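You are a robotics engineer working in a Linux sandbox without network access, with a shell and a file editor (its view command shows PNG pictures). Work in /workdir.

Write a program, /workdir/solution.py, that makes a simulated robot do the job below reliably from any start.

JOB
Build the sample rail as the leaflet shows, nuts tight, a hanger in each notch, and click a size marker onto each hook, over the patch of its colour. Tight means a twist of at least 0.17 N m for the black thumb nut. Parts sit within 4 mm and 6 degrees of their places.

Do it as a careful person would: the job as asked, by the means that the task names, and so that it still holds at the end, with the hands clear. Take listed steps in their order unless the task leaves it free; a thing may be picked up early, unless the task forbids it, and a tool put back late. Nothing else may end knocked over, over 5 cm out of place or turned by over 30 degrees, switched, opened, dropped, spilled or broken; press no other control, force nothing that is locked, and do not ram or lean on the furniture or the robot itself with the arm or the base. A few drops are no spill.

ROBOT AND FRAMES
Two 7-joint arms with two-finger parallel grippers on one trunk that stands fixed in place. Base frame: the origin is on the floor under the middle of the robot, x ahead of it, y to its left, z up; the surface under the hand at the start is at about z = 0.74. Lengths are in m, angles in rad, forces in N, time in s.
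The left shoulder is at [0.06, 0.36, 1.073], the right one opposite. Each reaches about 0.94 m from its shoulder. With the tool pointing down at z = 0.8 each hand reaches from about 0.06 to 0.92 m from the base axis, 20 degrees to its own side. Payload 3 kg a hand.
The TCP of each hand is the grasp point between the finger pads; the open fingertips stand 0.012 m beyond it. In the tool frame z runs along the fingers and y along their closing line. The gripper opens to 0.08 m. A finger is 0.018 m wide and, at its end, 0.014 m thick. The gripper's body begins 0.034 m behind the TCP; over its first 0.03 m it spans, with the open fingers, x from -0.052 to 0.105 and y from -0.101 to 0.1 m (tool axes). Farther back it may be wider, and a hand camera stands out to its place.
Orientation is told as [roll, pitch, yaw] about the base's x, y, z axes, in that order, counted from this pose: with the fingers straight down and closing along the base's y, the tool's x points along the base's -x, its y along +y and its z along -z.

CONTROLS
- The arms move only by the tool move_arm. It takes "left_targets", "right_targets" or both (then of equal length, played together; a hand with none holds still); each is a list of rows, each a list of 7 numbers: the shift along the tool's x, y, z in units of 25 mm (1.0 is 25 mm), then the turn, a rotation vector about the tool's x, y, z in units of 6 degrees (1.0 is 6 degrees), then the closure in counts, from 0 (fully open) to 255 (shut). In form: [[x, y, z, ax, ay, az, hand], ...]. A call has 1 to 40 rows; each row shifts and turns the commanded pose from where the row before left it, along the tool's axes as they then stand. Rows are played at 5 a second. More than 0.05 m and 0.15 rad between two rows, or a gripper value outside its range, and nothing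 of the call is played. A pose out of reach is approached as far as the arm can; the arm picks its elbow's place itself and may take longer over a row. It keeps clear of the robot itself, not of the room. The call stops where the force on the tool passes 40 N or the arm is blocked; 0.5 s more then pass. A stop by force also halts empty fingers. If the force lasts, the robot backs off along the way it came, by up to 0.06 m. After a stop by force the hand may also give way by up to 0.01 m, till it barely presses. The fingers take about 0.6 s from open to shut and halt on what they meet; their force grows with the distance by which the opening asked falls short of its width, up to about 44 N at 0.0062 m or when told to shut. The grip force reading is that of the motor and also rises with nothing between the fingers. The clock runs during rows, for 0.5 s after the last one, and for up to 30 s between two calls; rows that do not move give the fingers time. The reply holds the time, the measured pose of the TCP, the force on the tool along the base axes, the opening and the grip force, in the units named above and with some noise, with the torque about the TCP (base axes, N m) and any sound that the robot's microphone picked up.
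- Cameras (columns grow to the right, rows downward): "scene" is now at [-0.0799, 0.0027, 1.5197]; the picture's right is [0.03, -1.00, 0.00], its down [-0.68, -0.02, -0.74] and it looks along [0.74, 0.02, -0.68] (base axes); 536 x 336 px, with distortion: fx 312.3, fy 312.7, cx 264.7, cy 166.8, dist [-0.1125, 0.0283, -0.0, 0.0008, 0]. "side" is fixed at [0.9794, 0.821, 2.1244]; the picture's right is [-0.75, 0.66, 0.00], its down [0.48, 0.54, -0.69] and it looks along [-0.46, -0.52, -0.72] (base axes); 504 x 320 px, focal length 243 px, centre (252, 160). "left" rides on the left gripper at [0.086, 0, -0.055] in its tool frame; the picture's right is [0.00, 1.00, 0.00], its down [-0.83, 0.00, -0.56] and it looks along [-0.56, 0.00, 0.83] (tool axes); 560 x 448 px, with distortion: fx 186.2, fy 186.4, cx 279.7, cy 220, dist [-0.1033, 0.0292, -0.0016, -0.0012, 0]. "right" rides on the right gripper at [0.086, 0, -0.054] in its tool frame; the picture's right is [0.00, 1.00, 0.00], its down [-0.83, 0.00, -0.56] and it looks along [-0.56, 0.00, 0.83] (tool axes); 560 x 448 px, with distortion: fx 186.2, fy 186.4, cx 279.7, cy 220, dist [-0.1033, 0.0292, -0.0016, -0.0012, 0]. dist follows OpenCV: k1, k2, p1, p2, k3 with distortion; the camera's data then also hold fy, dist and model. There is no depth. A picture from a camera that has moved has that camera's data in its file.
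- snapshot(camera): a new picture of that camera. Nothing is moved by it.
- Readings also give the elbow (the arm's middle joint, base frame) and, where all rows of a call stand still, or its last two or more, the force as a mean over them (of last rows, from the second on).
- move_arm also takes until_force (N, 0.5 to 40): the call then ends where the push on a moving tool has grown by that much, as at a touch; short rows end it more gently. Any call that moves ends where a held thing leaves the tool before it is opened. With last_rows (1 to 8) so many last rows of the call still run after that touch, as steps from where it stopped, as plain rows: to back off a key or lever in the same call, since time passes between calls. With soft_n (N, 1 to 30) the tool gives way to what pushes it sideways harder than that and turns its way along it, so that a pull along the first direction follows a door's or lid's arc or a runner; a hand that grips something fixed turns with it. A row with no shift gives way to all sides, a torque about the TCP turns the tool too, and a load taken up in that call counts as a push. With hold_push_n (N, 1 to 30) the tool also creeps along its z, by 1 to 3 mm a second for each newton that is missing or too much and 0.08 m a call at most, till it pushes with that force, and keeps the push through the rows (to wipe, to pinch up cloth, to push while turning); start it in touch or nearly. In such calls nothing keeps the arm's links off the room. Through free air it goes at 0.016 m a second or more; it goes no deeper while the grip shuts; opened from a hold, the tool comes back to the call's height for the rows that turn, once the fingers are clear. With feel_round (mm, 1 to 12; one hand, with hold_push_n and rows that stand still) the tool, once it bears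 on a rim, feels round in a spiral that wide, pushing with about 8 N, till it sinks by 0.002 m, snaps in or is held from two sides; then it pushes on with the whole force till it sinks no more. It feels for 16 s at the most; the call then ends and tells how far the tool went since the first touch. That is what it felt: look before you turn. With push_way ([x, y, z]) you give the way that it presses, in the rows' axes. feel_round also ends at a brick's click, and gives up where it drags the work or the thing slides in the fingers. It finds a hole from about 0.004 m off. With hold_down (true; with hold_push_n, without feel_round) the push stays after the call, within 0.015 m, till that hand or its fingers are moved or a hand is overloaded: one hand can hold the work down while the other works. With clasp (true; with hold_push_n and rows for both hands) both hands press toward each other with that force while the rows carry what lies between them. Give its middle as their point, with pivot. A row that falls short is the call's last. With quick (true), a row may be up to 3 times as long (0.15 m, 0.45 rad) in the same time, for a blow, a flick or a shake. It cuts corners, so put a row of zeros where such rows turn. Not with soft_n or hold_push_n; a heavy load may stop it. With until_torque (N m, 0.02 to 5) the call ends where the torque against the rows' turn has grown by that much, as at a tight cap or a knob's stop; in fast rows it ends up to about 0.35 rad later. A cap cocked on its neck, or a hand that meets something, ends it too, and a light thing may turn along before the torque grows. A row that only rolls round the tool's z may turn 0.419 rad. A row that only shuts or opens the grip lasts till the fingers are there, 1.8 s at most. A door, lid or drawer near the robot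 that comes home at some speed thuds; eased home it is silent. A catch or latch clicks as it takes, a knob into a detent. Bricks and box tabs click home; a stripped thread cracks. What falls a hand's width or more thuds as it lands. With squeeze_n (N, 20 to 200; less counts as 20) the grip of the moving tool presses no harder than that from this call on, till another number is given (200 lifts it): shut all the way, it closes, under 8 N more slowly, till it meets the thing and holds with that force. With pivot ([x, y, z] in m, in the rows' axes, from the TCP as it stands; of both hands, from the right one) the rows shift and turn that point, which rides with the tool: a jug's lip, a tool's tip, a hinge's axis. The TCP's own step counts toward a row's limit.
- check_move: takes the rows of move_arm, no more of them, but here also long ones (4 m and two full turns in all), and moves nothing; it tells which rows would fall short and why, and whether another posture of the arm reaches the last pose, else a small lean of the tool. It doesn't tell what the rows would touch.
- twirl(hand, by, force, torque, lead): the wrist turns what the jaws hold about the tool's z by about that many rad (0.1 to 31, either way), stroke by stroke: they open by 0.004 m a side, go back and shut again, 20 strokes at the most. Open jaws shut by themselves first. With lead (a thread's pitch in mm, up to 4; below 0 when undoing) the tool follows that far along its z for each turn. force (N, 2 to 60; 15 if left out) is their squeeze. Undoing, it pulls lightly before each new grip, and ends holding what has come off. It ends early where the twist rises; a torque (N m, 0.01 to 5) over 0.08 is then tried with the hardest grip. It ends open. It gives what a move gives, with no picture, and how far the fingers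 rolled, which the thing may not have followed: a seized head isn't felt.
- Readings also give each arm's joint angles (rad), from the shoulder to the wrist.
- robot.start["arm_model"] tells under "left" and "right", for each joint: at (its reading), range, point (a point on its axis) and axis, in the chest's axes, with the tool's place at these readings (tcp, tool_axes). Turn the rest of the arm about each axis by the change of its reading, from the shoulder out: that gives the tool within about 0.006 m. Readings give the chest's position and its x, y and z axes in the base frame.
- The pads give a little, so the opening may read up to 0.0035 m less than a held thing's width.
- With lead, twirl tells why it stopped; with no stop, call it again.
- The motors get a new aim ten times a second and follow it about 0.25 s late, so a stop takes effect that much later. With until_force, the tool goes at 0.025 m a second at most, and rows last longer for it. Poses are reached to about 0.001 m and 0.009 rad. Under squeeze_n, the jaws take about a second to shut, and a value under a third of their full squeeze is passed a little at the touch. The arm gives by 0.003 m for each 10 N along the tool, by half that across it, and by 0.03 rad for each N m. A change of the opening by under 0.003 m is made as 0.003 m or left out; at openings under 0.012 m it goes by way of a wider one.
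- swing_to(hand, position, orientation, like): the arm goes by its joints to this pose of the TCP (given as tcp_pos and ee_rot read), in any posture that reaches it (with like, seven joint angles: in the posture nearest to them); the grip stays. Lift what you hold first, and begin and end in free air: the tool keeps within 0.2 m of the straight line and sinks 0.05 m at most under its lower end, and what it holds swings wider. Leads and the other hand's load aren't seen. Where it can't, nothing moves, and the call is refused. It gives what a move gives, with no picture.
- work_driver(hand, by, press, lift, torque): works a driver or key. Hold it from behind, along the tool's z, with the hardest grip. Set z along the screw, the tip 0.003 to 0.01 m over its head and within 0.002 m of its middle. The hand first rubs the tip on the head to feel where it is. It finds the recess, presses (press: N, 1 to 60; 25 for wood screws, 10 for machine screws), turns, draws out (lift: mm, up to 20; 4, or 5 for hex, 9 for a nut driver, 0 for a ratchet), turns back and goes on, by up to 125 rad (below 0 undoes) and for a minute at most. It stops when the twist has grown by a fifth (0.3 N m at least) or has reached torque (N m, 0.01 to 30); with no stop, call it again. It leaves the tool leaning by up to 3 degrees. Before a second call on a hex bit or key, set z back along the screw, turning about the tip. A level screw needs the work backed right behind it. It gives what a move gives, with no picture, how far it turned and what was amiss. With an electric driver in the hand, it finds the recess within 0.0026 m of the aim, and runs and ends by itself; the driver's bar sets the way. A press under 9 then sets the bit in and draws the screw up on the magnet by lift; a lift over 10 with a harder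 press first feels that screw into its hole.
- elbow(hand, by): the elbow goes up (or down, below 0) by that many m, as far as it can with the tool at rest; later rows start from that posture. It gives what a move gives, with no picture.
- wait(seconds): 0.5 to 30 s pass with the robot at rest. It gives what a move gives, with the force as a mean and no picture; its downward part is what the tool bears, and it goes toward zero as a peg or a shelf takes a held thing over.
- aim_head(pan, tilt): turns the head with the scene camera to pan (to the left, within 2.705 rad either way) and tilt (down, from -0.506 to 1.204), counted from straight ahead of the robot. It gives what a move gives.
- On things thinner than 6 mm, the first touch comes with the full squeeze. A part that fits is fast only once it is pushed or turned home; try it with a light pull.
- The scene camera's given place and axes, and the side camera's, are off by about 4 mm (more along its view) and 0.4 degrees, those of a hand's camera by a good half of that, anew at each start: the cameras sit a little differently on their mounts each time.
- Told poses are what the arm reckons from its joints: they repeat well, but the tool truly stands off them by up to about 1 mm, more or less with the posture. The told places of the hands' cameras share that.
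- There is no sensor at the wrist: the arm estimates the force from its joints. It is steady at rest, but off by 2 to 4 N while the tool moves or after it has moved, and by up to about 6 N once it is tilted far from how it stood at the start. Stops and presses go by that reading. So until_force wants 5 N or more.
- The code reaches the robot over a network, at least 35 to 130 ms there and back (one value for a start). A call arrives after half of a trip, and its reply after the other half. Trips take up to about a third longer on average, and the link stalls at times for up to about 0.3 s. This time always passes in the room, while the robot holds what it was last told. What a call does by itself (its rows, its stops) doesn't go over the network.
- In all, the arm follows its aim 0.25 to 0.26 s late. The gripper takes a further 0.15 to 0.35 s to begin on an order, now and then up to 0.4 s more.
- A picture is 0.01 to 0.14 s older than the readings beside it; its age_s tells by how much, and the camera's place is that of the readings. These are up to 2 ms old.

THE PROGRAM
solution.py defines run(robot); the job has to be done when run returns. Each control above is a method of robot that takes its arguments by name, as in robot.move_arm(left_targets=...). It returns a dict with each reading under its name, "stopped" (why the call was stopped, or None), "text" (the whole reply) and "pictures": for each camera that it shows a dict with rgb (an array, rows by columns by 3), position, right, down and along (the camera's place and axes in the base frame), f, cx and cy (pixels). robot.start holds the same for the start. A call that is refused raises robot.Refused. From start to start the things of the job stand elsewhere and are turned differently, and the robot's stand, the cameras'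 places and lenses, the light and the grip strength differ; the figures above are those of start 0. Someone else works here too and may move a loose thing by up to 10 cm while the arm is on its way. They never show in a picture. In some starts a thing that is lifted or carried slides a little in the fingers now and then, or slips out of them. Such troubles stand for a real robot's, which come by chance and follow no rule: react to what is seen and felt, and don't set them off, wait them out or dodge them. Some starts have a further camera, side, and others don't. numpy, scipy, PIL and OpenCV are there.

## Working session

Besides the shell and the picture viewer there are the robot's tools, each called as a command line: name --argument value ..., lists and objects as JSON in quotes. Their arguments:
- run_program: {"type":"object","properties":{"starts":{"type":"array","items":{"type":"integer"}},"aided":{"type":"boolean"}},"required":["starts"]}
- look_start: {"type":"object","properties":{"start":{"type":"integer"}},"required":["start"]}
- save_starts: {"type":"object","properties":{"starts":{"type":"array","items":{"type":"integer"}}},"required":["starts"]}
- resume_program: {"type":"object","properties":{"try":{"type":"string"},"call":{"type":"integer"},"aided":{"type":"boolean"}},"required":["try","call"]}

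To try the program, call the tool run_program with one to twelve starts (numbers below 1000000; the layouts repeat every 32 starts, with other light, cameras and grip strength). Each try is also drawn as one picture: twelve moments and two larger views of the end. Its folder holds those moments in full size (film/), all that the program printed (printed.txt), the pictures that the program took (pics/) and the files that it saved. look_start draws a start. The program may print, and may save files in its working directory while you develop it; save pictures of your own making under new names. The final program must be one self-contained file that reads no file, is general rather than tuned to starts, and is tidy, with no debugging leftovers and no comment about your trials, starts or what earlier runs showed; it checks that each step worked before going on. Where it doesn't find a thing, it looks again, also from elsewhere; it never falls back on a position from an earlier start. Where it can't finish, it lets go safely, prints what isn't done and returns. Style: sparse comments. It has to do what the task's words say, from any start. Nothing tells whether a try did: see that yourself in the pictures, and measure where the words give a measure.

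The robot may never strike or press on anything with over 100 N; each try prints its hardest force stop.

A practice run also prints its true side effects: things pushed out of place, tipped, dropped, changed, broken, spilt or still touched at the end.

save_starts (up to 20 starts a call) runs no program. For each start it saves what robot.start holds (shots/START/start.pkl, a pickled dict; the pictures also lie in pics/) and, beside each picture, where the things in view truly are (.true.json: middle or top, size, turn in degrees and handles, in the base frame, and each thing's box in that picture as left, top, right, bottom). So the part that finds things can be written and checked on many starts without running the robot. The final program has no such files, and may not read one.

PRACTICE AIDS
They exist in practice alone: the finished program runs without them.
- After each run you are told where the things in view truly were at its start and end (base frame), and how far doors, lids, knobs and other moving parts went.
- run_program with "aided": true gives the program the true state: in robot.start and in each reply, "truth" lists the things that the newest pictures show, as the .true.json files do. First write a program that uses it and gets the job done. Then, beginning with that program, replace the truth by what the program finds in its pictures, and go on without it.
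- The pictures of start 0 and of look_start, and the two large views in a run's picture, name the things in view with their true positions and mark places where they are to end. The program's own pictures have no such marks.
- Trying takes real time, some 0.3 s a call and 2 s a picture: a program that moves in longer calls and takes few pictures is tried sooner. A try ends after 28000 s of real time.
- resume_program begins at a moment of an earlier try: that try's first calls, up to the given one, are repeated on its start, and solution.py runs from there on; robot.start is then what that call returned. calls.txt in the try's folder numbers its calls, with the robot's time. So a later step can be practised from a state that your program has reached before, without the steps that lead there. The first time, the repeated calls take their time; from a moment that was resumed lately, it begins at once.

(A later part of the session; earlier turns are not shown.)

run_program --starts '[0,3,4,5,7,10,11,20,25,26]' --aided true

```text
start 0: the program ran to its end; ended at 26 s after 20 calls; force stops 0; side effects: none; picture: runs/014_start0/film.png
truly, at the start (base frame, m): rail foot middle [0.762, 0.08, 0.759], turned 147.0 degrees; rail post middle [0.713, -0.25, 0.765], turned -90.0 degrees; rail post middle [0.713, -0.298, 0.765], turned -90.0 degrees; notched rail middle [0.731, -0.137, 0.749], turned -1.0 degrees; small hanger middle [0.734, 0.453, 0.812], turned 1.0 degrees; small hanger middle [0.734, 0.417, 0.812], turned 1.0 degrees; small hanger middle [0.735, 0.381, 0.812], turned 1.0 degrees; small hanger middle [0.736, 0.345, 0.812], turned 1.0 degrees; small hanger middle [0.737, 0.309, 0.812], turned 1.0 degrees; small hanger middle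 [0.738, 0.273, 0.812], turned 1.0 degrees; black thumb nut middle [0.832, -0.273, 0.754], turned -174.0 degrees; black thumb nut middle [0.85, -0.321, 0.754], turned -88.0 degrees; yellow size marker middle [0.897, -0.314, 0.756], turned 62.0 degrees; orange size marker middle [0.62, -0.355, 0.758], turned 0.0 degrees; red size marker middle [0.808, -0.382, 0.756], turned -32.0 degrees; purple size marker middle [0.68, -0.369, 0.756], turned -45.0 degrees
truly, at the end (base frame, m): rail foot middle [0.762, 0.08, 0.759], turned 147.0 degrees; rail post middle [0.713, -0.25, 0.765], turned -90.0 degrees; rail post middle [0.713, -0.298, 0.765], turned -90.0 degrees; notched rail middle [0.731, -0.137, 0.749], turned -1.0 degrees; small hanger middle [0.734, 0.453, 0.812], turned 1.0 degrees; small hanger middle [0.734, 0.417, 0.812], turned 1.0 degrees; small hanger middle [0.735, 0.381, 0.812], turned 1.0 degrees; small hanger middle [0.736, 0.345, 0.812], turned 1.0 degrees; small hanger middle [0.737, 0.309, 0.812], turned 1.0 degrees; small hanger middle [0.738, 0.273, 0.812], turned 1.0 degrees; black thumb nut middle [0.832, -0.273, 0.754], turned -174.0 degrees; black thumb nut middle [0.85, -0.321, 0.754], turned -88.0 degrees; yellow size marker middle [0.897, -0.314, 0.756], turned 62.0 degrees; orange size marker middle [0.62, -0.355, 0.758], turned 0.0 degrees; red size marker middle [0.808, -0.382, 0.756], turned -32.0 degrees; purple size marker middle [0.68, -0.369, 0.756], turned -45.0 degrees

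start 3: the program ran to its end; ended at 26 s after 20 calls; force stops 0; side effects: none; picture: runs/014_start3/film.png
truly, at the start (base frame, m): rail foot middle [0.78, 0.029, 0.759], turned 147.0 degrees; rail post middle [0.763, -0.25, 0.765], turned -90.0 degrees; rail post middle [0.763, -0.298, 0.765], turned -90.0 degrees; notched rail middle [0.836, -0.199, 0.765], turned 0.0 degrees; small hanger middle [0.745, 0.435, 0.812], turned -1.0 degrees; small hanger middle [0.745, 0.399, 0.812], turned -1.0 degrees; small hanger middle [0.744, 0.363, 0.812], turned -1.0 degrees; small hanger middle [0.744, 0.327, 0.812], turned -1.0 degrees; small hanger middle [0.743, 0.291, 0.812], turned -1.0 degrees; small hanger middle [0.743, 0.255, 0.812], turned -1.0 degrees; black thumb nut middle [0.933, -0.383, 0.754], turned -8.0 degrees; black thumb nut middle [0.777, -0.335, 0.754], turned 94.0 degrees; yellow size marker middle [0.797, -0.38, 0.756], turned -110.0 degrees; orange size marker middle [0.616, -0.375, 0.75], turned -64.0 degrees; red size marker middle [0.886, -0.355, 0.758], turned 0.0 degrees; purple size marker middle [0.724, -0.355, 0.758], turned 0.0 degrees
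truly, at the end (base frame, m): rail foot middle [0.78, 0.029, 0.759], turned 147.0 degrees; rail post middle [0.763, -0.25, 0.765], turned -90.0 degrees; rail post middle [0.763, -0.298, 0.765], turned -90.0 degrees; notched rail middle [0.836, -0.199, 0.765], turned 0.0 degrees; small hanger middle [0.745, 0.435, 0.812], turned -1.0 degrees; small hanger middle [0.745, 0.399, 0.812], turned -1.0 degrees; small hanger middle [0.744, 0.363, 0.812], turned -1.0 degrees; small hanger middle [0.744, 0.327, 0.812], turned -1.0 degrees; small hanger middle [0.743, 0.291, 0.812], turned -1.0 degrees; small hanger middle [0.743, 0.255, 0.812], turned -1.0 degrees; black thumb nut middle [0.933, -0.383, 0.754], turned -8.0 degrees; black thumb nut middle [0.777, -0.335, 0.754], turned 94.0 degrees; yellow size marker middle [0.797, -0.38, 0.756], turned -110.0 degrees; orange size marker middle [0.616, -0.375, 0.75], turned -64.0 degrees; red size marker middle [0.886, -0.355, 0.758], turned 0.0 degrees; purple size marker middle [0.724, -0.355, 0.758], turned 0.0 degrees

start 4: the program ran to its end; ended at 23 s after 20 calls; force stops 0; side effects: none; picture: runs/014_start4/film.png
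truly, at the start (base frame, m): rail foot middle [0.739, -0.099, 0.759], turned 164.0 degrees; rail post middle [0.697, -0.351, 0.765], turned -87.0 degrees; rail post middle [0.699, -0.399, 0.765], turned -87.0 degrees; notched rail middle [0.736, -0.301, 0.765], turned 3.0 degrees; small hanger middle [0.745, 0.36, 0.812], turned 19.0 degrees; small hanger middle [0.757, 0.326, 0.812], turned 19.0 degrees; small hanger middle [0.769, 0.292, 0.812], turned 19.0 degrees; small hanger middle [0.78, 0.258, 0.812], turned 19.0 degrees; small hanger middle [0.792, 0.224, 0.812], turned 19.0 degrees; small hanger middle [0.804, 0.19, 0.812], turned 19.0 degrees; black thumb nut middle [0.867, -0.333, 0.754], turned -56.0 degrees; black thumb nut middle [0.83, -0.489, 0.748], turned 21.0 degrees; yellow size marker middle [0.771, -0.452, 0.758], turned 3.0 degrees; orange size marker middle [0.582, -0.395, 0.756], turned 125.0 degrees; red size marker middle [0.831, -0.391, 0.756], turned 27.0 degrees; purple size marker middle [0.63, -0.467, 0.756], turned -20.0 degrees
truly, at the end (base frame, m): rail foot middle [0.739, -0.099, 0.759], turned 164.0 degrees; rail post middle [0.697, -0.351, 0.765], turned -87.0 degrees; rail post middle [0.699, -0.399, 0.765], turned -87.0 degrees; notched rail middle [0.736, -0.301, 0.765], turned 3.0 degrees; small hanger middle [0.745, 0.36, 0.812], turned 19.0 degrees; small hanger middle [0.757, 0.326, 0.812], turned 19.0 degrees; small hanger middle [0.769, 0.292, 0.812], turned 19.0 degrees; small hanger middle [0.78, 0.258, 0.812], turned 19.0 degrees; small hanger middle [0.792, 0.224, 0.812], turned 19.0 degrees; small hanger middle [0.804, 0.19, 0.812], turned 19.0 degrees; black thumb nut middle [0.867, -0.333, 0.754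], turned -56.0 degrees; black thumb nut middle [0.83, -0.489, 0.748], turned 21.0 degrees; yellow size marker middle [0.771, -0.452, 0.758], turned 3.0 degrees; orange size marker middle [0.582, -0.395, 0.756], turned 125.0 degrees; red size marker middle [0.831, -0.391, 0.756], turned 27.0 degrees; purple size marker middle [0.63, -0.467, 0.756], turned -20.0 degrees

start 5: the program ran to its end; ended at 29 s after 20 calls; force stops 0; side effects: none; picture: runs/014_start5/film.png
truly, at the start (base frame, m): rail foot middle [0.796, 0.074, 0.759], turned -167.0 degrees; rail post middle [0.766, -0.179, 0.765], turned -99.0 degrees; rail post middle [0.759, -0.226, 0.765], turned -99.0 degrees; notched rail middle [0.816, -0.138, 0.765], turned -9.0 degrees; small hanger middle [0.82, 0.512, 0.812], turned -14.0 degrees; small hanger middle [0.811, 0.477, 0.812], turned -14.0 degrees; small hanger middle [0.802, 0.442, 0.812], turned -14.0 degrees; small hanger middle [0.794, 0.407, 0.812], turned -14.0 degrees; small hanger middle [0.785, 0.372, 0.812], turned -14.0 degrees; small hanger middle [0.776, 0.337, 0.812], turned -14.0 degrees; black thumb nut middle [0.894, -0.194, 0.754], turned -148.0 degrees; black thumb nut middle [0.882, -0.256, 0.754], turned 15.0 degrees; yellow size marker middle [0.827, -0.308, 0.756], turned 79.0 degrees; orange size marker middle [0.635, -0.239, 0.756], turned 57.0 degrees; red size marker middle [0.861, -0.324, 0.756], turned -92.0 degrees; purple size marker middle [0.712, -0.291, 0.756], turned 76.0 degrees
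truly, at the end (base frame, m): rail foot middle [0.796, 0.074, 0.759], turned -167.0 degrees; rail post middle [0.766, -0.179, 0.765], turned -99.0 degrees; rail post middle [0.759, -0.226, 0.765], turned -99.0 degrees; notched rail middle [0.816, -0.138, 0.765], turned -9.0 degrees; small hanger middle [0.82, 0.512, 0.812], turned -14.0 degrees; small hanger middle [0.811, 0.477, 0.812], turned -14.0 degrees; small hanger middle [0.802, 0.442, 0.812], turned -14.0 degrees; small hanger middle [0.794, 0.407, 0.812], turned -14.0 degrees; small hanger middle [0.785, 0.372, 0.812], turned -14.0 degrees; small hanger middle [0.776, 0.337, 0.812], turned -14.0 degrees; black thumb nut middle [0.894, -0.194, 0.754], turned -148.0 degrees; black thumb nut middle [0.882, -0.256, 0.754], turned 15.0 degrees; yellow size marker middle [0.827, -0.308, 0.756], turned 79.0 degrees; orange size marker middle [0.635, -0.239, 0.756], turned 57.0 degrees; red size marker middle [0.861, -0.324, 0.756], turned -92.0 degrees; purple size marker middle [0.712, -0.291, 0.756], turned 76.0 degrees

start 7: the program ran to its end; ended at 28 s after 20 calls; force stops 0; side effects: none; picture: runs/014_start7/film.png
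truly, at the start (base frame, m): rail foot middle [0.751, 0.028, 0.759], turned 103.0 degrees; rail post middle [0.713, -0.25, 0.765], turned -90.0 degrees; rail post middle [0.713, -0.298, 0.765], turned -90.0 degrees; notched rail middle [0.755, -0.202, 0.765], turned 0.0 degrees; small hanger middle [0.766, 0.456, 0.812], turned -11.0 degrees; small hanger middle [0.759, 0.421, 0.812], turned -11.0 degrees; small hanger middle [0.752, 0.385, 0.812], turned -11.0 degrees; small hanger middle [0.746, 0.35, 0.812], turned -11.0 degrees; small hanger middle [0.739, 0.315, 0.812], turned -11.0 degrees; small hanger middle [0.732, 0.279, 0.812], turned -11.0 degrees; black thumb nut middle [0.861, -0.263, 0.754], turned 57.0 degrees; black thumb nut middle [0.668, -0.394, 0.748], turned -84.0 degrees; yellow size marker middle [0.782, -0.355, 0.758], turned 0.0 degrees; orange size marker middle [0.578, -0.376, 0.753], turned 47.0 degrees; red size marker middle [0.836, -0.355, 0.758], turned 0.0 degrees; purple size marker middle [0.832, -0.409, 0.75], turned -10.0 degrees
truly, at the end (base frame, m): rail foot middle [0.751, 0.028, 0.759], turned 103.0 degrees; rail post middle [0.713, -0.25, 0.765], turned -90.0 degrees; rail post middle [0.713, -0.298, 0.765], turned -90.0 degrees; notched rail middle [0.755, -0.202, 0.765], turned 0.0 degrees; small hanger middle [0.766, 0.456, 0.812], turned -11.0 degrees; small hanger middle [0.759, 0.421, 0.812], turned -11.0 degrees; small hanger middle [0.752, 0.385, 0.812], turned -11.0 degrees; small hanger middle [0.746, 0.35, 0.812], turned -11.0 degrees; small hanger middle [0.739, 0.315, 0.812], turned -11.0 degrees; small hanger middle [0.732, 0.279, 0.812], turned -11.0 degrees; black thumb nut middle [0.861, -0.263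, 0.754], turned 57.0 degrees; black thumb nut middle [0.668, -0.394, 0.748], turned -84.0 degrees; yellow size marker middle [0.782, -0.355, 0.758], turned 0.0 degrees; orange size marker middle [0.578, -0.376, 0.753], turned 47.0 degrees; red size marker middle [0.836, -0.355, 0.758], turned 0.0 degrees; purple size marker middle [0.832, -0.409, 0.75], turned -10.0 degrees

start 10: the program ran to its end; ended at 28 s after 20 calls; force stops 0; side effects: none; picture: runs/014_start10/film.png
truly, at the start (base frame, m): rail foot middle [0.689, -0.064, 0.759], turned -104.0 degrees; rail post middle [0.713, -0.35, 0.765], turned -90.0 degrees; rail post middle [0.713, -0.398, 0.765], turned -90.0 degrees; notched rail middle [0.755, -0.302, 0.765], turned 0.0 degrees; small hanger middle [0.712, 0.37, 0.812], turned 3.0 degrees; small hanger middle [0.714, 0.334, 0.812], turned 3.0 degrees; small hanger middle [0.716, 0.298, 0.812], turned 3.0 degrees; small hanger middle [0.717, 0.262, 0.812], turned 3.0 degrees; small hanger middle [0.719, 0.226, 0.812], turned 3.0 degrees; small hanger middle [0.721, 0.19, 0.812], turned 3.0 degrees; black thumb nut middle [0.865, -0.348, 0.754], turned 180.0 degrees; black thumb nut middle [0.844, -0.391, 0.754], turned 9.0 degrees; yellow size marker middle [0.643, -0.492, 0.754], turned 118.0 degrees; orange size marker middle [0.578, -0.382, 0.753], turned 135.0 degrees; red size marker middle [0.879, -0.472, 0.756], turned 42.0 degrees; purple size marker middle [0.694, -0.5, 0.752], turned 80.0 degrees
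truly, at the end (base frame, m): rail foot middle [0.689, -0.064, 0.759], turned -104.0 degrees; rail post middle [0.713, -0.35, 0.765], turned -90.0 degrees; rail post middle [0.713, -0.398, 0.765], turned -90.0 degrees; notched rail middle [0.755, -0.302, 0.765], turned 0.0 degrees; small hanger middle [0.712, 0.37, 0.812], turned 3.0 degrees; small hanger middle [0.714, 0.334, 0.812], turned 3.0 degrees; small hanger middle [0.716, 0.298, 0.812], turned 3.0 degrees; small hanger middle [0.717, 0.262, 0.812], turned 3.0 degrees; small hanger middle [0.719, 0.226, 0.812], turned 3.0 degrees; small hanger middle [0.721, 0.19, 0.812], turned 3.0 degrees; black thumb nut middle [0.865, -0.348, 0.754], turned 180.0 degrees; black thumb nut middle [0.844, -0.391, 0.754], turned 9.0 degrees; yellow size marker middle [0.643, -0.492, 0.754], turned 118.0 degrees; orange size marker middle [0.578, -0.382, 0.753], turned 135.0 degrees; red size marker middle [0.879, -0.472, 0.756], turned 42.0 degrees; purple size marker middle [0.694, -0.5, 0.752], turned 80.0 degrees

start 11: the program ran to its end; ended at 24 s after 20 calls; force stops 0; side effects: none; picture: runs/014_start11/film.png
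truly, at the start (base frame, m): rail foot middle [0.755, -0.061, 0.759], turned -82.0 degrees; rail post middle [0.703, -0.347, 0.765], turned -90.0 degrees; rail post middle [0.703, -0.395, 0.765], turned -90.0 degrees; notched rail middle [0.745, -0.299, 0.765], turned 0.0 degrees; small hanger middle [0.777, 0.363, 0.812], turned -19.0 degrees; small hanger middle [0.765, 0.329, 0.812], turned -19.0 degrees; small hanger middle [0.754, 0.295, 0.812], turned -19.0 degrees; small hanger middle [0.743, 0.26, 0.812], turned -19.0 degrees; small hanger middle [0.731, 0.226, 0.812], turned -19.0 degrees; small hanger middle [0.72, 0.192, 0.812], turned -19.0 degrees; black thumb nut middle [0.843, -0.345, 0.754], turned 8.0 degrees; black thumb nut middle [0.855, -0.398, 0.754], turned -180.0 degrees; yellow size marker middle [0.668, -0.5, 0.751], turned -146.0 degrees; orange size marker middle [0.586, -0.473, 0.756], turned -17.0 degrees; red size marker middle [0.777, -0.494, 0.753], turned -122.0 degrees; purple size marker middle [0.664, -0.452, 0.758], turned 0.0 degrees
truly, at the end (base frame, m): rail foot middle [0.755, -0.061, 0.759], turned -82.0 degrees; rail post middle [0.703, -0.347, 0.765], turned -90.0 degrees; rail post middle [0.703, -0.395, 0.765], turned -90.0 degrees; notched rail middle [0.745, -0.299, 0.765], turned 0.0 degrees; small hanger middle [0.777, 0.363, 0.812], turned -19.0 degrees; small hanger middle [0.765, 0.329, 0.812], turned -19.0 degrees; small hanger middle [0.754, 0.295, 0.812], turned -19.0 degrees; small hanger middle [0.743, 0.26, 0.812], turned -19.0 degrees; small hanger middle [0.731, 0.226, 0.812], turned -19.0 degrees; small hanger middle [0.72, 0.192, 0.812], turned -19.0 degrees; black thumb nut middle [0.843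, -0.345, 0.754], turned 8.0 degrees; black thumb nut middle [0.855, -0.398, 0.754], turned -180.0 degrees; yellow size marker middle [0.668, -0.5, 0.751], turned -146.0 degrees; orange size marker middle [0.586, -0.473, 0.756], turned -17.0 degrees; red size marker middle [0.777, -0.494, 0.753], turned -122.0 degrees; purple size marker middle [0.664, -0.452, 0.758], turned 0.0 degrees

start 20: the program ran to its end; ended at 27 s after 20 calls; force stops 0; side effects: none; picture: runs/014_start20/film.png
truly, at the start (base frame, m): rail foot middle [0.756, 0.102, 0.759], turned 176.0 degrees; rail post middle [0.694, -0.21, 0.765], turned -85.0 degrees; rail post middle [0.698, -0.258, 0.765], turned -85.0 degrees; notched rail middle [0.693, -0.148, 0.765], turned -171.0 degrees; small hanger middle [0.789, 0.513, 0.812], turned -19.0 degrees; small hanger middle [0.777, 0.479, 0.812], turned -19.0 degrees; small hanger middle [0.765, 0.445, 0.812], turned -19.0 degrees; small hanger middle [0.753, 0.411, 0.812], turned -19.0 degrees; small hanger middle [0.742, 0.377, 0.812], turned -19.0 degrees; small hanger middle [0.73, 0.342, 0.812], turned -19.0 degrees; black thumb nut middle [0.822, -0.193, 0.754], turned 14.0 degrees; black thumb nut middle [0.875, -0.191, 0.754], turned -71.0 degrees; yellow size marker middle [0.772, -0.309, 0.758], turned 5.0 degrees; orange size marker middle [0.611, -0.323, 0.758], turned 5.0 degrees; red size marker middle [0.866, -0.292, 0.756], turned -65.0 degrees; purple size marker middle [0.657, -0.302, 0.756], turned 5.0 degrees
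truly, at the end (base frame, m): rail foot middle [0.756, 0.102, 0.759], turned 176.0 degrees; rail post middle [0.694, -0.21, 0.765], turned -85.0 degrees; rail post middle [0.698, -0.258, 0.765], turned -85.0 degrees; notched rail middle [0.693, -0.148, 0.765], turned -171.0 degrees; small hanger middle [0.789, 0.513, 0.812], turned -19.0 degrees; small hanger middle [0.777, 0.479, 0.812], turned -19.0 degrees; small hanger middle [0.765, 0.445, 0.812], turned -19.0 degrees; small hanger middle [0.753, 0.411, 0.812], turned -19.0 degrees; small hanger middle [0.742, 0.377, 0.812], turned -19.0 degrees; small hanger middle [0.73, 0.342, 0.812], turned -19.0 degrees; black thumb nut middle [0.822, -0.193, 0.754], turned 14.0 degrees; black thumb nut middle [0.875, -0.191, 0.754], turned -71.0 degrees; yellow size marker middle [0.772, -0.309, 0.758], turned 5.0 degrees; orange size marker middle [0.611, -0.323, 0.758], turned 5.0 degrees; red size marker middle [0.866, -0.292, 0.756], turned -65.0 degrees; purple size marker middle [0.657, -0.302, 0.756], turned 5.0 degrees

start 25: the program ran to its end; ended at 24 s after 20 calls; force stops 0; side effects: none; picture: runs/014_start25/film.png
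truly, at the start (base frame, m): rail foot middle [0.65, 0.039, 0.759], turned 86.0 degrees; rail post middle [0.713, -0.25, 0.765], turned -90.0 degrees; rail post middle [0.713, -0.298, 0.765], turned -90.0 degrees; notched rail middle [0.755, -0.202, 0.765], turned 0.0 degrees; small hanger middle [0.779, 0.464, 0.812], turned -18.0 degrees; small hanger middle [0.768, 0.429, 0.812], turned -18.0 degrees; small hanger middle [0.756, 0.395, 0.812], turned -18.0 degrees; small hanger middle [0.745, 0.361, 0.812], turned -18.0 degrees; small hanger middle [0.734, 0.327, 0.812], turned -18.0 degrees; small hanger middle [0.722, 0.293, 0.812], turned -18.0 degrees; black thumb nut middle [0.865, -0.248, 0.754], turned 180.0 degrees; black thumb nut middle [0.865, -0.302, 0.754], turned 180.0 degrees; yellow size marker middle [0.734, -0.409, 0.75], turned 7.0 degrees; orange size marker middle [0.926, -0.372, 0.754], turned 108.0 degrees; red size marker middle [0.836, -0.355, 0.758], turned 0.0 degrees; purple size marker middle [0.674, -0.355, 0.758], turned 0.0 degrees
truly, at the end (base frame, m): rail foot middle [0.65, 0.039, 0.759], turned 86.0 degrees; rail post middle [0.713, -0.25, 0.765], turned -90.0 degrees; rail post middle [0.713, -0.298, 0.765], turned -90.0 degrees; notched rail middle [0.755, -0.202, 0.765], turned 0.0 degrees; small hanger middle [0.779, 0.464, 0.812], turned -18.0 degrees; small hanger middle [0.768, 0.429, 0.812], turned -18.0 degrees; small hanger middle [0.756, 0.395, 0.812], turned -18.0 degrees; small hanger middle [0.745, 0.361, 0.812], turned -18.0 degrees; small hanger middle [0.734, 0.327, 0.812], turned -18.0 degrees; small hanger middle [0.722, 0.293, 0.812], turned -18.0 degrees; black thumb nut middle [0.865, -0.248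, 0.754], turned 180.0 degrees; black thumb nut middle [0.865, -0.302, 0.754], turned 180.0 degrees; yellow size marker middle [0.734, -0.409, 0.75], turned 7.0 degrees; orange size marker middle [0.926, -0.372, 0.754], turned 108.0 degrees; red size marker middle [0.836, -0.355, 0.758], turned 0.0 degrees; purple size marker middle [0.674, -0.355, 0.758], turned 0.0 degrees

start 26: the program ran to its end; ended at 27 s after 20 calls; force stops 0; side effects: none; picture: runs/014_start26/film.png
truly, at the start (base frame, m): rail foot middle [0.751, 0.003, 0.759], turned -44.0 degrees; rail post middle [0.734, -0.295, 0.765], turned -93.0 degrees; rail post middle [0.731, -0.342, 0.765], turned -93.0 degrees; notched rail middle [0.778, -0.249, 0.765], turned -3.0 degrees; small hanger middle [0.731, 0.403, 0.812], turned -6.0 degrees; small hanger middle [0.727, 0.367, 0.812], turned -6.0 degrees; small hanger middle [0.724, 0.331, 0.812], turned -6.0 degrees; small hanger middle [0.72, 0.295, 0.812], turned -6.0 degrees; small hanger middle [0.716, 0.259, 0.812], turned -6.0 degrees; small hanger middle [0.712, 0.224, 0.812], turned -6.0 degrees; black thumb nut middle [0.885, -0.301, 0.754], turned 177.0 degrees; black thumb nut middle [0.882, -0.355, 0.754], turned 177.0 degrees; yellow size marker middle [0.801, -0.447, 0.752], turned 146.0 degrees; orange size marker middle [0.613, -0.414, 0.756], turned 18.0 degrees; red size marker middle [0.85, -0.406, 0.758], turned -3.0 degrees; purple size marker middle [0.731, -0.443, 0.751], turned 4.0 degrees
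truly, at the end (base frame, m): rail foot middle [0.751, 0.003, 0.759], turned -44.0 degrees; rail post middle [0.734, -0.295, 0.765], turned -93.0 degrees; rail post middle [0.731, -0.342, 0.765], turned -93.0 degrees; notched rail middle [0.778, -0.249, 0.765], turned -3.0 degrees; small hanger middle [0.731, 0.403, 0.812], turned -6.0 degrees; small hanger middle [0.727, 0.367, 0.812], turned -6.0 degrees; small hanger middle [0.724, 0.331, 0.812], turned -6.0 degrees; small hanger middle [0.72, 0.295, 0.812], turned -6.0 degrees; small hanger middle [0.716, 0.259, 0.812], turned -6.0 degrees; small hanger middle [0.712, 0.224, 0.812], turned -6.0 degrees; black thumb nut middle [0.885, -0.301, 0.754], turned 177.0 degrees; black thumb nut middle [0.882, -0.355, 0.754], turned 177.0 degrees; yellow size marker middle [0.801, -0.447, 0.752], turned 146.0 degrees; orange size marker middle [0.613, -0.414, 0.756], turned 18.0 degrees; red size marker middle [0.85, -0.406, 0.758], turned -3.0 degrees; purple size marker middle [0.731, -0.443, 0.751], turned 4.0 degrees
```

```bash
cd /workdir && wc -l src/*.py dev/*.py tests/*.py
```

```text
  199 src/10_geometry.py
  121 src/20_views.py
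  133 src/30_arms.py
    6 dev/build.py
   38 dev/dv.py
    8 dev/helpers.py
   31 dev/lib0.py
   47 dev/lib1.py
   17 dev/mont.py
   21 dev/sv.py
   42 tests/t1.py
   26 tests/t2.py
   37 tests/t3.py
   15 tests/t4.py
   34 tests/t5.py
   29 tests/t6.py
   14 tests/t7.py
  818 total
```

```bash
cd /workdir && cat src/10_geometry.py src/20_views.py
```

```text
"""Builds the sample rail: foot, posts, notched rail, thumb nuts, hangers and size markers."""
import itertools

import cv2
import numpy as np
from scipy import ndimage, sparse
from scipy.optimize import least_squares, linear_sum_assignment
from scipy.sparse.csgraph import dijkstra
from scipy.spatial import ConvexHull
from scipy.spatial.transform import Rotation

MM = 0.001
DEG = np.pi / 180
X, Y, Z = np.eye(3)
TOOL_DOWN = np.diag([-1.0, 1.0, -1.0])


class Trouble(Exception):
    """A step did not work."""


# ---------------------------------------------------------------- poses (4 x 4 matrices)

def rot(vector):
    return cv2.Rodrigues(np.asarray(vector, float))[0]


def rotvec(matrix):
    return Rotation.from_matrix(matrix[:3, :3]).as_rotvec()


def frame(place=(0, 0, 0), axes=np.eye(3)):
    pose = np.eye(4)
    pose[:3, :3], pose[:3, 3] = axes, place
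    return pose


def shift(x=0.0, y=0.0, z=0.0):
    return frame((x, y, z))


def turn(axis, angle):
    return frame(axes=rot(np.asarray(axis) * angle))


def flat(x, y, z, yaw):
    return frame((x, y, z), rot(Z * yaw))


def inv(pose):
    return frame(-pose[:3, :3].T @ pose[:3, 3], pose[:3, :3].T)


def apply(pose, points):
    return np.asarray(points) @ pose[:3, :3].T + pose[:3, 3]


def unit(vectors):
    vectors = np.asarray(vectors, float)
    return vectors / np.maximum(np.linalg.norm(vectors, axis=-1, keepdims=True), 1e-12)


def wrap(angle, period=2 * np.pi):
    return (angle + period / 2) % period - period / 2


def heading(vector):
    return np.arctan2(vector[1], vector[0])


def angle_between(a, b):
    return np.arccos(np.clip(unit(a) @ unit(b), -1, 1))


def aligning(a, b):
    """The least rotation that takes direction a to b."""
    return rot(unit(np.cross(a, b)) * angle_between(a, b))


def distance(a, b):
    return np.linalg.norm(a[:3, 3] - b[:3, 3])


def tool_pose(place, yaw=0.0, pitch=0.0):
    return frame(place, rot(Z * yaw) @ rot(Y * pitch) @ TOOL_DOWN)


# ---------------------------------------------------------------- shapes of the parts (given in mm)

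def box(xs, ys, zs):
    return np.array(list(itertools.product(xs, ys, zs)), float)


def ring(radius, z, x=0.0, sides=12):
    a = np.linspace(0, 2 * np.pi, sides + 1)
    return np.c_[x + radius * np.cos(a), radius * np.sin(a), np.full(sides + 1, z)]


def drum(radius, bottom, top, x=0.0):
    return np.r_[ring(radius, bottom, x), ring(radius, top, x)]


def slab(outline, thickness):
    return np.array([(x, y, z) for x, z in outline for y in (-thickness / 2, thickness / 2)], float)


def square(x, y, z, half_x, half_y):
    return [(x + i * half_x, y + j * half_y, z) for i, j in ((-1, -1), (1, -1), (1, 1), (-1, 1), (-1, -1))]


class Shape:
    """A union of convex solids and of lines drawn on them, with sample points along all edges."""

    def __init__(self, solids, lines=(), step=2.0):
        hulls = [ConvexHull(np.asarray(s, float) * MM) for s in solids]
        self.planes = [np.unique(h.equations.round(7), axis=0) for h in hulls]
        self.corners = np.concatenate([h.points[h.vertices] for h in hulls] or [np.zeros((1, 3))])
        self.middle = (self.corners.min(0) + self.corners.max(0)) / 2
        self.radius = np.linalg.norm(self.corners - self.middle, axis=1).max()
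        self.step = step * MM
        rows = []
        for k, hull in enumerate(hulls):
            for i, neighbours in enumerate(hull.neighbors):
                for j in neighbours[neighbours > i]:
                    normals = hull.equations[[i, j], :3]
                    if normals[0] @ normals[1] < 0.99:
                        ends = hull.points[np.intersect1d(hull.simplices[i], hull.simplices[j])]
                        edge = self._samples(*ends, normals)
                        for other in self.planes[:k] + self.planes[k + 1:]:
                            edge = edge[(edge[:, :3] @ other[:, :3].T + other[:, 3]).max(1) > 0.05 * MM]
                        rows.append(edge)
        for line in lines:
            line = np.asarray(line, float) * MM
            rows += [self._samples(a, b, np.zeros((2, 3))) for a, b in zip(line, line[1:])]
        rows = np.concatenate(rows)
        self.points, self.tangents, self.normals = rows[:, :3], rows[:, 3:6], rows[:, 6:].reshape(-1, 2, 3)
        self.sharp = (self.normals[:, 0] * self.normals[:, 1]).sum(1) < 0.6

    def _samples(self, a, b, normals):
        n = max(1, round(np.linalg.norm(b - a) / self.step))
        points = a + np.outer((np.arange(n) + 0.5) / n, b - a)
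        return np.c_[points, np.tile(np.r_[(b - a) / n, normals.ravel()], (n, 1))]

    def gap(self, points):
        """A lower bound of each point's distance from the shape, below 0 inside."""
        return np.min([(points @ p[:, :3].T + p[:, 3]).max(-1) for p in self.planes], axis=0)

    def hides(self, points, eye, margin):
        """Which of the points the shape, grown by margin, hides from the eye."""
        hidden = np.zeros(len(points), bool)
        for p in self.planes:
            near = points @ p[:, :3].T + p[:, 3] - margin
            rate = (eye - points) @ p[:, :3].T + 1e-12
            enter = np.where(rate < 0, -near / rate, 0).max(1)
            leave = np.where(rate > 0, -near / rate, 1).min(1)
            hidden |= enter < leave
        return hidden


SOCKET_X, SOCKET_TOP, PLATE_TOP = 148 * MM, 39 * MM, 10 * MM
POST_LENGTH, STUD_LENGTH, EYE_HEIGHT, NOTCH_FLOOR = 160 * MM, 26 * MM, 14 * MM, 12 * MM
NUT_HEIGHT, BOARD_TOP, RIB_TOP = 12 * MM, 8 * MM, 16 * MM
HANGER_DROP, HANGER_PITCH = 116 * MM, 36 * MM
NOTCHES = (np.arange(6) - 2.5) * 40 * MM
PATCHES = np.array([(x, -46 * MM, PLATE_TOP) for x in NOTCHES])

FOOT = Shape([box((-172, 172), (-60, 60), (0, 10))]
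             + [box((x - 13.5, x + 13.5), (-13.5, 13.5), (10, 39)) for x in (-148, 148)],
             [square(x / MM, -46, 10, 9.5, 8.5) for x in NOTCHES], step=3)
POST = Shape([box((-9, 9), (-9, 9), (0, 160)), drum(2.5, 160, 186)])
RAIL = Shape([box((-137, 137), (-5, 5), (0, 12))]
             + [box((x - 11, x + 11), (-9, 9), (0, 14)) for x in (-148, 148)]
             + [slab([(x - 15, 12), (x + 15, 12), (x + 9, 18), (x - 9, 18)], 10) for x in range(-120, 121, 40)],
             [ring(4.2, z, x) for x in (-148, 148) for z in (0, 14)])
NUT = Shape([drum(12.2, -6, 6)], [ring(3, z) for z in (-6, 6)])
MARKER = Shape([box((-14, 14), (-8, 8), (-10, 10))], step=1.5)
HANGER = Shape([slab(outline, 7) for outline in (
    [(-116, -116), (116, -116), (117, -109), (-117, -109)],
    [(-19, -61), (19, -61), (19, -49.5), (-19, -49.5)],
    [(-10, -49.5), (4, -49.5), (-8, -26), (-17, -26)],
    [(-17, -26), (-8, -26), (-5.5, 0), (-13.5, 0)],
    [(-13.5, 0), (13.5, 0), (12, 6), (-12, 6)],
    [(5.5, 0), (13.5, 0), (14, -12), (8, -14)],
    *([(s * 19, -61), (s * 19, -49.5), (s * 117, -85), (s * 112, -95)] for s in (-1, 1)),
    *([(s * 117, -85), (s * 120, -94), (s * 117, -109), (s * 112, -109), (s * 112, -95)] for s in (-1, 1)))]
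    + [slab([(-8, 6), (8, 6), (6, 13), (-6, 13)], 4)])
BOARD = Shape([box((-170, 170), (-100, 100), (0, 8))], step=6)
RACK = Shape([box((-130, 130), (-115, 115), (0, 8))], step=6)


def hand_solids(gap):
    """The gripper in its tool frame: fingers, body, side box, camera and stalk."""
    g = gap / MM / 2
    tips = [box((-10, 10), (s * g, s * (g + 13.5)), (-7, 11.5)) for s in (-1, 1)]
    shanks = [np.r_[box((-10, 10), (s * (g + 8), s * (g + 14)), (-7,)),
                    box((-11, 11), (s * (g + 10), s * (g + 27)), (-25, -34))] for s in (-1, 1)]
    return tips + shanks + [
        box((-23, 23), (-102, 102), (-120, -34)), box((-52, -23), (-17, 17), (-85, -44)),
        slab([(89, -48), (108, -70), (92, -86), (72, -62)], 28), slab([(80, -64), (80, -80), (23, -104), (23, -90)], 14)]


# ---------------------------------------------------------------- pictures

class View:
    """A picture with its camera. `blocks` lists (shape, pose) of what rides in front of the lens."""

    def __init__(self, picture, mount=np.eye(4), blocks=()):
        u, _, v = np.linalg.svd(np.array([picture['right'], picture['down'], picture['along']], float).T)
        self.told = frame(picture['position'], u @ v)
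        self.pose = self.told @ mount
        self.focal = np.array([picture['f'], picture.get('fy', picture['f'])], float)
        self.centre = np.array([picture['cx'], picture['cy']], float)
        self.lens = np.array(picture.get('dist', np.zeros(5)), float)
        self.rgb = np.asarray(picture['rgb'], np.float32)
        self.size = np.array(self.rgb.shape[1::-1])
        self.blocks = list(blocks)
        log = np.log(cv2.GaussianBlur(self.rgb, (0, 0), 0.6) + 20)
        self.slopes = [cv2.Scharr(log, cv2.CV_32F, *d) / 32 for d in ((1, 0), (0, 1))]
        self.grain = max(3 * np.median(np.linalg.norm(self.slopes[0], axis=2)), 0.02)

    @property
    def eye(self):
        return self.pose[:3, 3]

    def pixels(self, points, pose=None):
        q = apply(inv(self.pose if pose is None else pose), points)
        x, y = np.moveaxis(np.clip(q[..., :2] / np.maximum(q[..., 2:], 1e-4), -3, 3), -1, 0)
        k1, k2, p1, p2, k3 = self.lens
        r = x * x + y * y
        radial = 1 + r * (k1 + r * (k2 + r * k3))
        return np.stack([x * radial + 2 * p1 * x * y + p2 * (r + 2 * x * x),
                         y * radial + p1 * (r + 2 * y * y) + 2 * p2 * x * y], -1) * self.focal + self.centre

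    def sees(self, points, others=()):
        uv = self.pixels(points)
        seen = (uv > 3).all(1) & (uv < self.size - 4).all(1) & (apply(inv(self.pose), points)[:, 2] > 0.01)
        for shape, pose in [*self.blocks, *others]:
            back = inv(pose)
            seen[seen] = ~shape.hides(apply(back, points[seen]), apply(back, self.eye), 0.7 * MM)
        return seen

    def read(self, image, uv):
        uv = uv.astype(np.float32)
        return cv2.remap(image, uv[..., 0], uv[..., 1], cv2.INTER_LINEAR, borderMode=cv2.BORDER_REPLICATE)

    def colours(self, points):
        return self.read(self.rgb, self.pixels(points))

    def edges(self, uv, normals, reach):
        """Offsets and strengths (0 to 1) of the clearest edges along each normal."""
        offsets = np.arange(-reach - 1, reach + 1.1, 0.5)
        line = uv[:, None] + offsets[None, :, None] * normals[:, None]
        gx, gy = (self.read(s, line) for s in self.slopes)
        nx, ny = normals[:, 0, None, None], normals[:, 1, None, None]
        rise = np.linalg.norm(gx * nx + gy * ny, axis=2)
        clear = np.maximum(rise - np.linalg.norm(gy * nx - gx * ny, axis=2), 0)[:, 2:-2]
        before, here, after = rise[:, :-4], rise[:, 2:-2], rise[:, 4:]
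        peak = (here >= rise[:, 1:-3]) & (here > rise[:, 3:-1]) & (here > (before + after) / 2)
        exact = offsets[2:-2] + np.clip((after - before) / (2 * (2 * here - before - after) + 1e-9), -0.6, 0.6)
        strength = peak * clear ** 2 / (clear ** 2 + 2 * self.grain ** 2)
        best = np.argsort(-strength, axis=1)[:, :8]
        return np.take_along_axis(exact, best, 1), np.take_along_axis(strength, best, 1)


def outline(shape, pose, view, others=()):
    """The shape's edge points that the view shows, their normals in the picture and their weights."""
    eye = apply(inv(pose), view.eye)
    facing = (shape.normals * unit(eye - shape.points)[:, None]).sum(2) >= 0
    keep = (facing[:, 0] != facing[:, 1]) | (facing.all(1) & shape.sharp)
    keep[keep] = ~shape.hides(shape.points[keep], eye, -0.05 * MM)
    keep[keep] = view.sees(apply(pose, shape.points[keep]), others)
    points, along = shape.points[keep], shape.tangents[keep]
    step = view.pixels(apply(pose, points + along / 2)) - view.pixels(apply(pose, points - along / 2))
    return points, unit(step) @ [[0, 1], [-1, 0]], np.minimum(np.linalg.norm(step, axis=1) / 3, 1.5)


def fit(shape, start, views, shifts, turns, axes=None, others=(), tries=120):
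    """The pose near `start` whose edges match the views best, and the share of its edges that match.

    shifts (mm) and turns (degrees) tell how far off `start` may be, along and about `axes`
    (by default the base axes, at the shape's middle).
    """
    axes = frame(apply(start, shape.middle)) if axes is None else axes
    spread = np.r_[np.broadcast_to(shifts, 3) * MM, np.broadcast_to(turns, 3) * DEG]
    random = np.random.default_rng(0)
    state, score = np.zeros(6), 0.0

    def posed(d):
        return axes @ frame(d[:3] * spread[:3], rot(d[3:] * spread[3:])) @ inv(axes) @ start

    for scatter, count in ((1.0, tries), (0.25, tries // 4), (0.0, 1), (0.0, 1)):
        poses = [posed(state + 0.01 * d) for d in np.r_[np.zeros((1, 6)), np.eye(6)]]
        found = []
        for view in views:
            points, normals, weights = outline(shape, poses[0], view, others)
            stride = 1 + len(points) // 400 if scatter else 1
            points, normals, weights = points[::stride], normals[::stride], weights[::stride] * stride
            if len(points):
                uv = np.array([view.pixels(apply(p, points)) for p in poses])
                rates = ((uv[1:] - uv[0]) * normals).sum(2).T / 0.01
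                reach = int(np.clip(2.5 * scatter * np.percentile(np.linalg.norm(rates, axis=1), 90), 4, 50))
                found.append((rates, weights, *view.edges(uv[0], normals, reach)))
        if not found:
            return start, 0.0
        rates, weights, offsets, strengths = (np.concatenate(a).astype(np.float32) for a in zip(*found))
        steps = random.uniform(-1.7, 1.7, (count, 6)) * scatter * (spread > 0)
        steps[0] = 0
        widest = np.clip(0.3 * scatter * np.median(np.linalg.norm(rates, axis=1)), 1.0, 5.0)
        outer = (rates[:, :, None] * rates[:, None, :]).reshape(-1, 36)
        for blur in np.geomspace(widest, 0.7, 9):
            miss = offsets - (steps.astype(np.float32) @ rates.T)[:, :, None]
            match = strengths * np.exp(miss * miss * np.float32(-0.5 / blur ** 2))
            share = match * (weights / (match.sum(2) + 0.15))[:, :, None] * np.float32(0.25 / blur ** 2)
            normal = (share.sum(2) @ outer).reshape(-1, 6, 6) + np.eye(6)
            steps = np.linalg.solve(normal, ((share * offsets).sum(2) @ rates - state)[:, :, None])[:, :, 0]
        miss = offsets - (steps @ rates.T)[:, :, None]
        scores = (strengths * np.exp(-0.5 * miss ** 2)).max(2) @ weights / (weights.sum() + 5)
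        best = np.argmax(scores - 0.005 * ((state + steps) ** 2).sum(1))
        state, score = state + steps[best], scores[best]
    return posed(state), score
```

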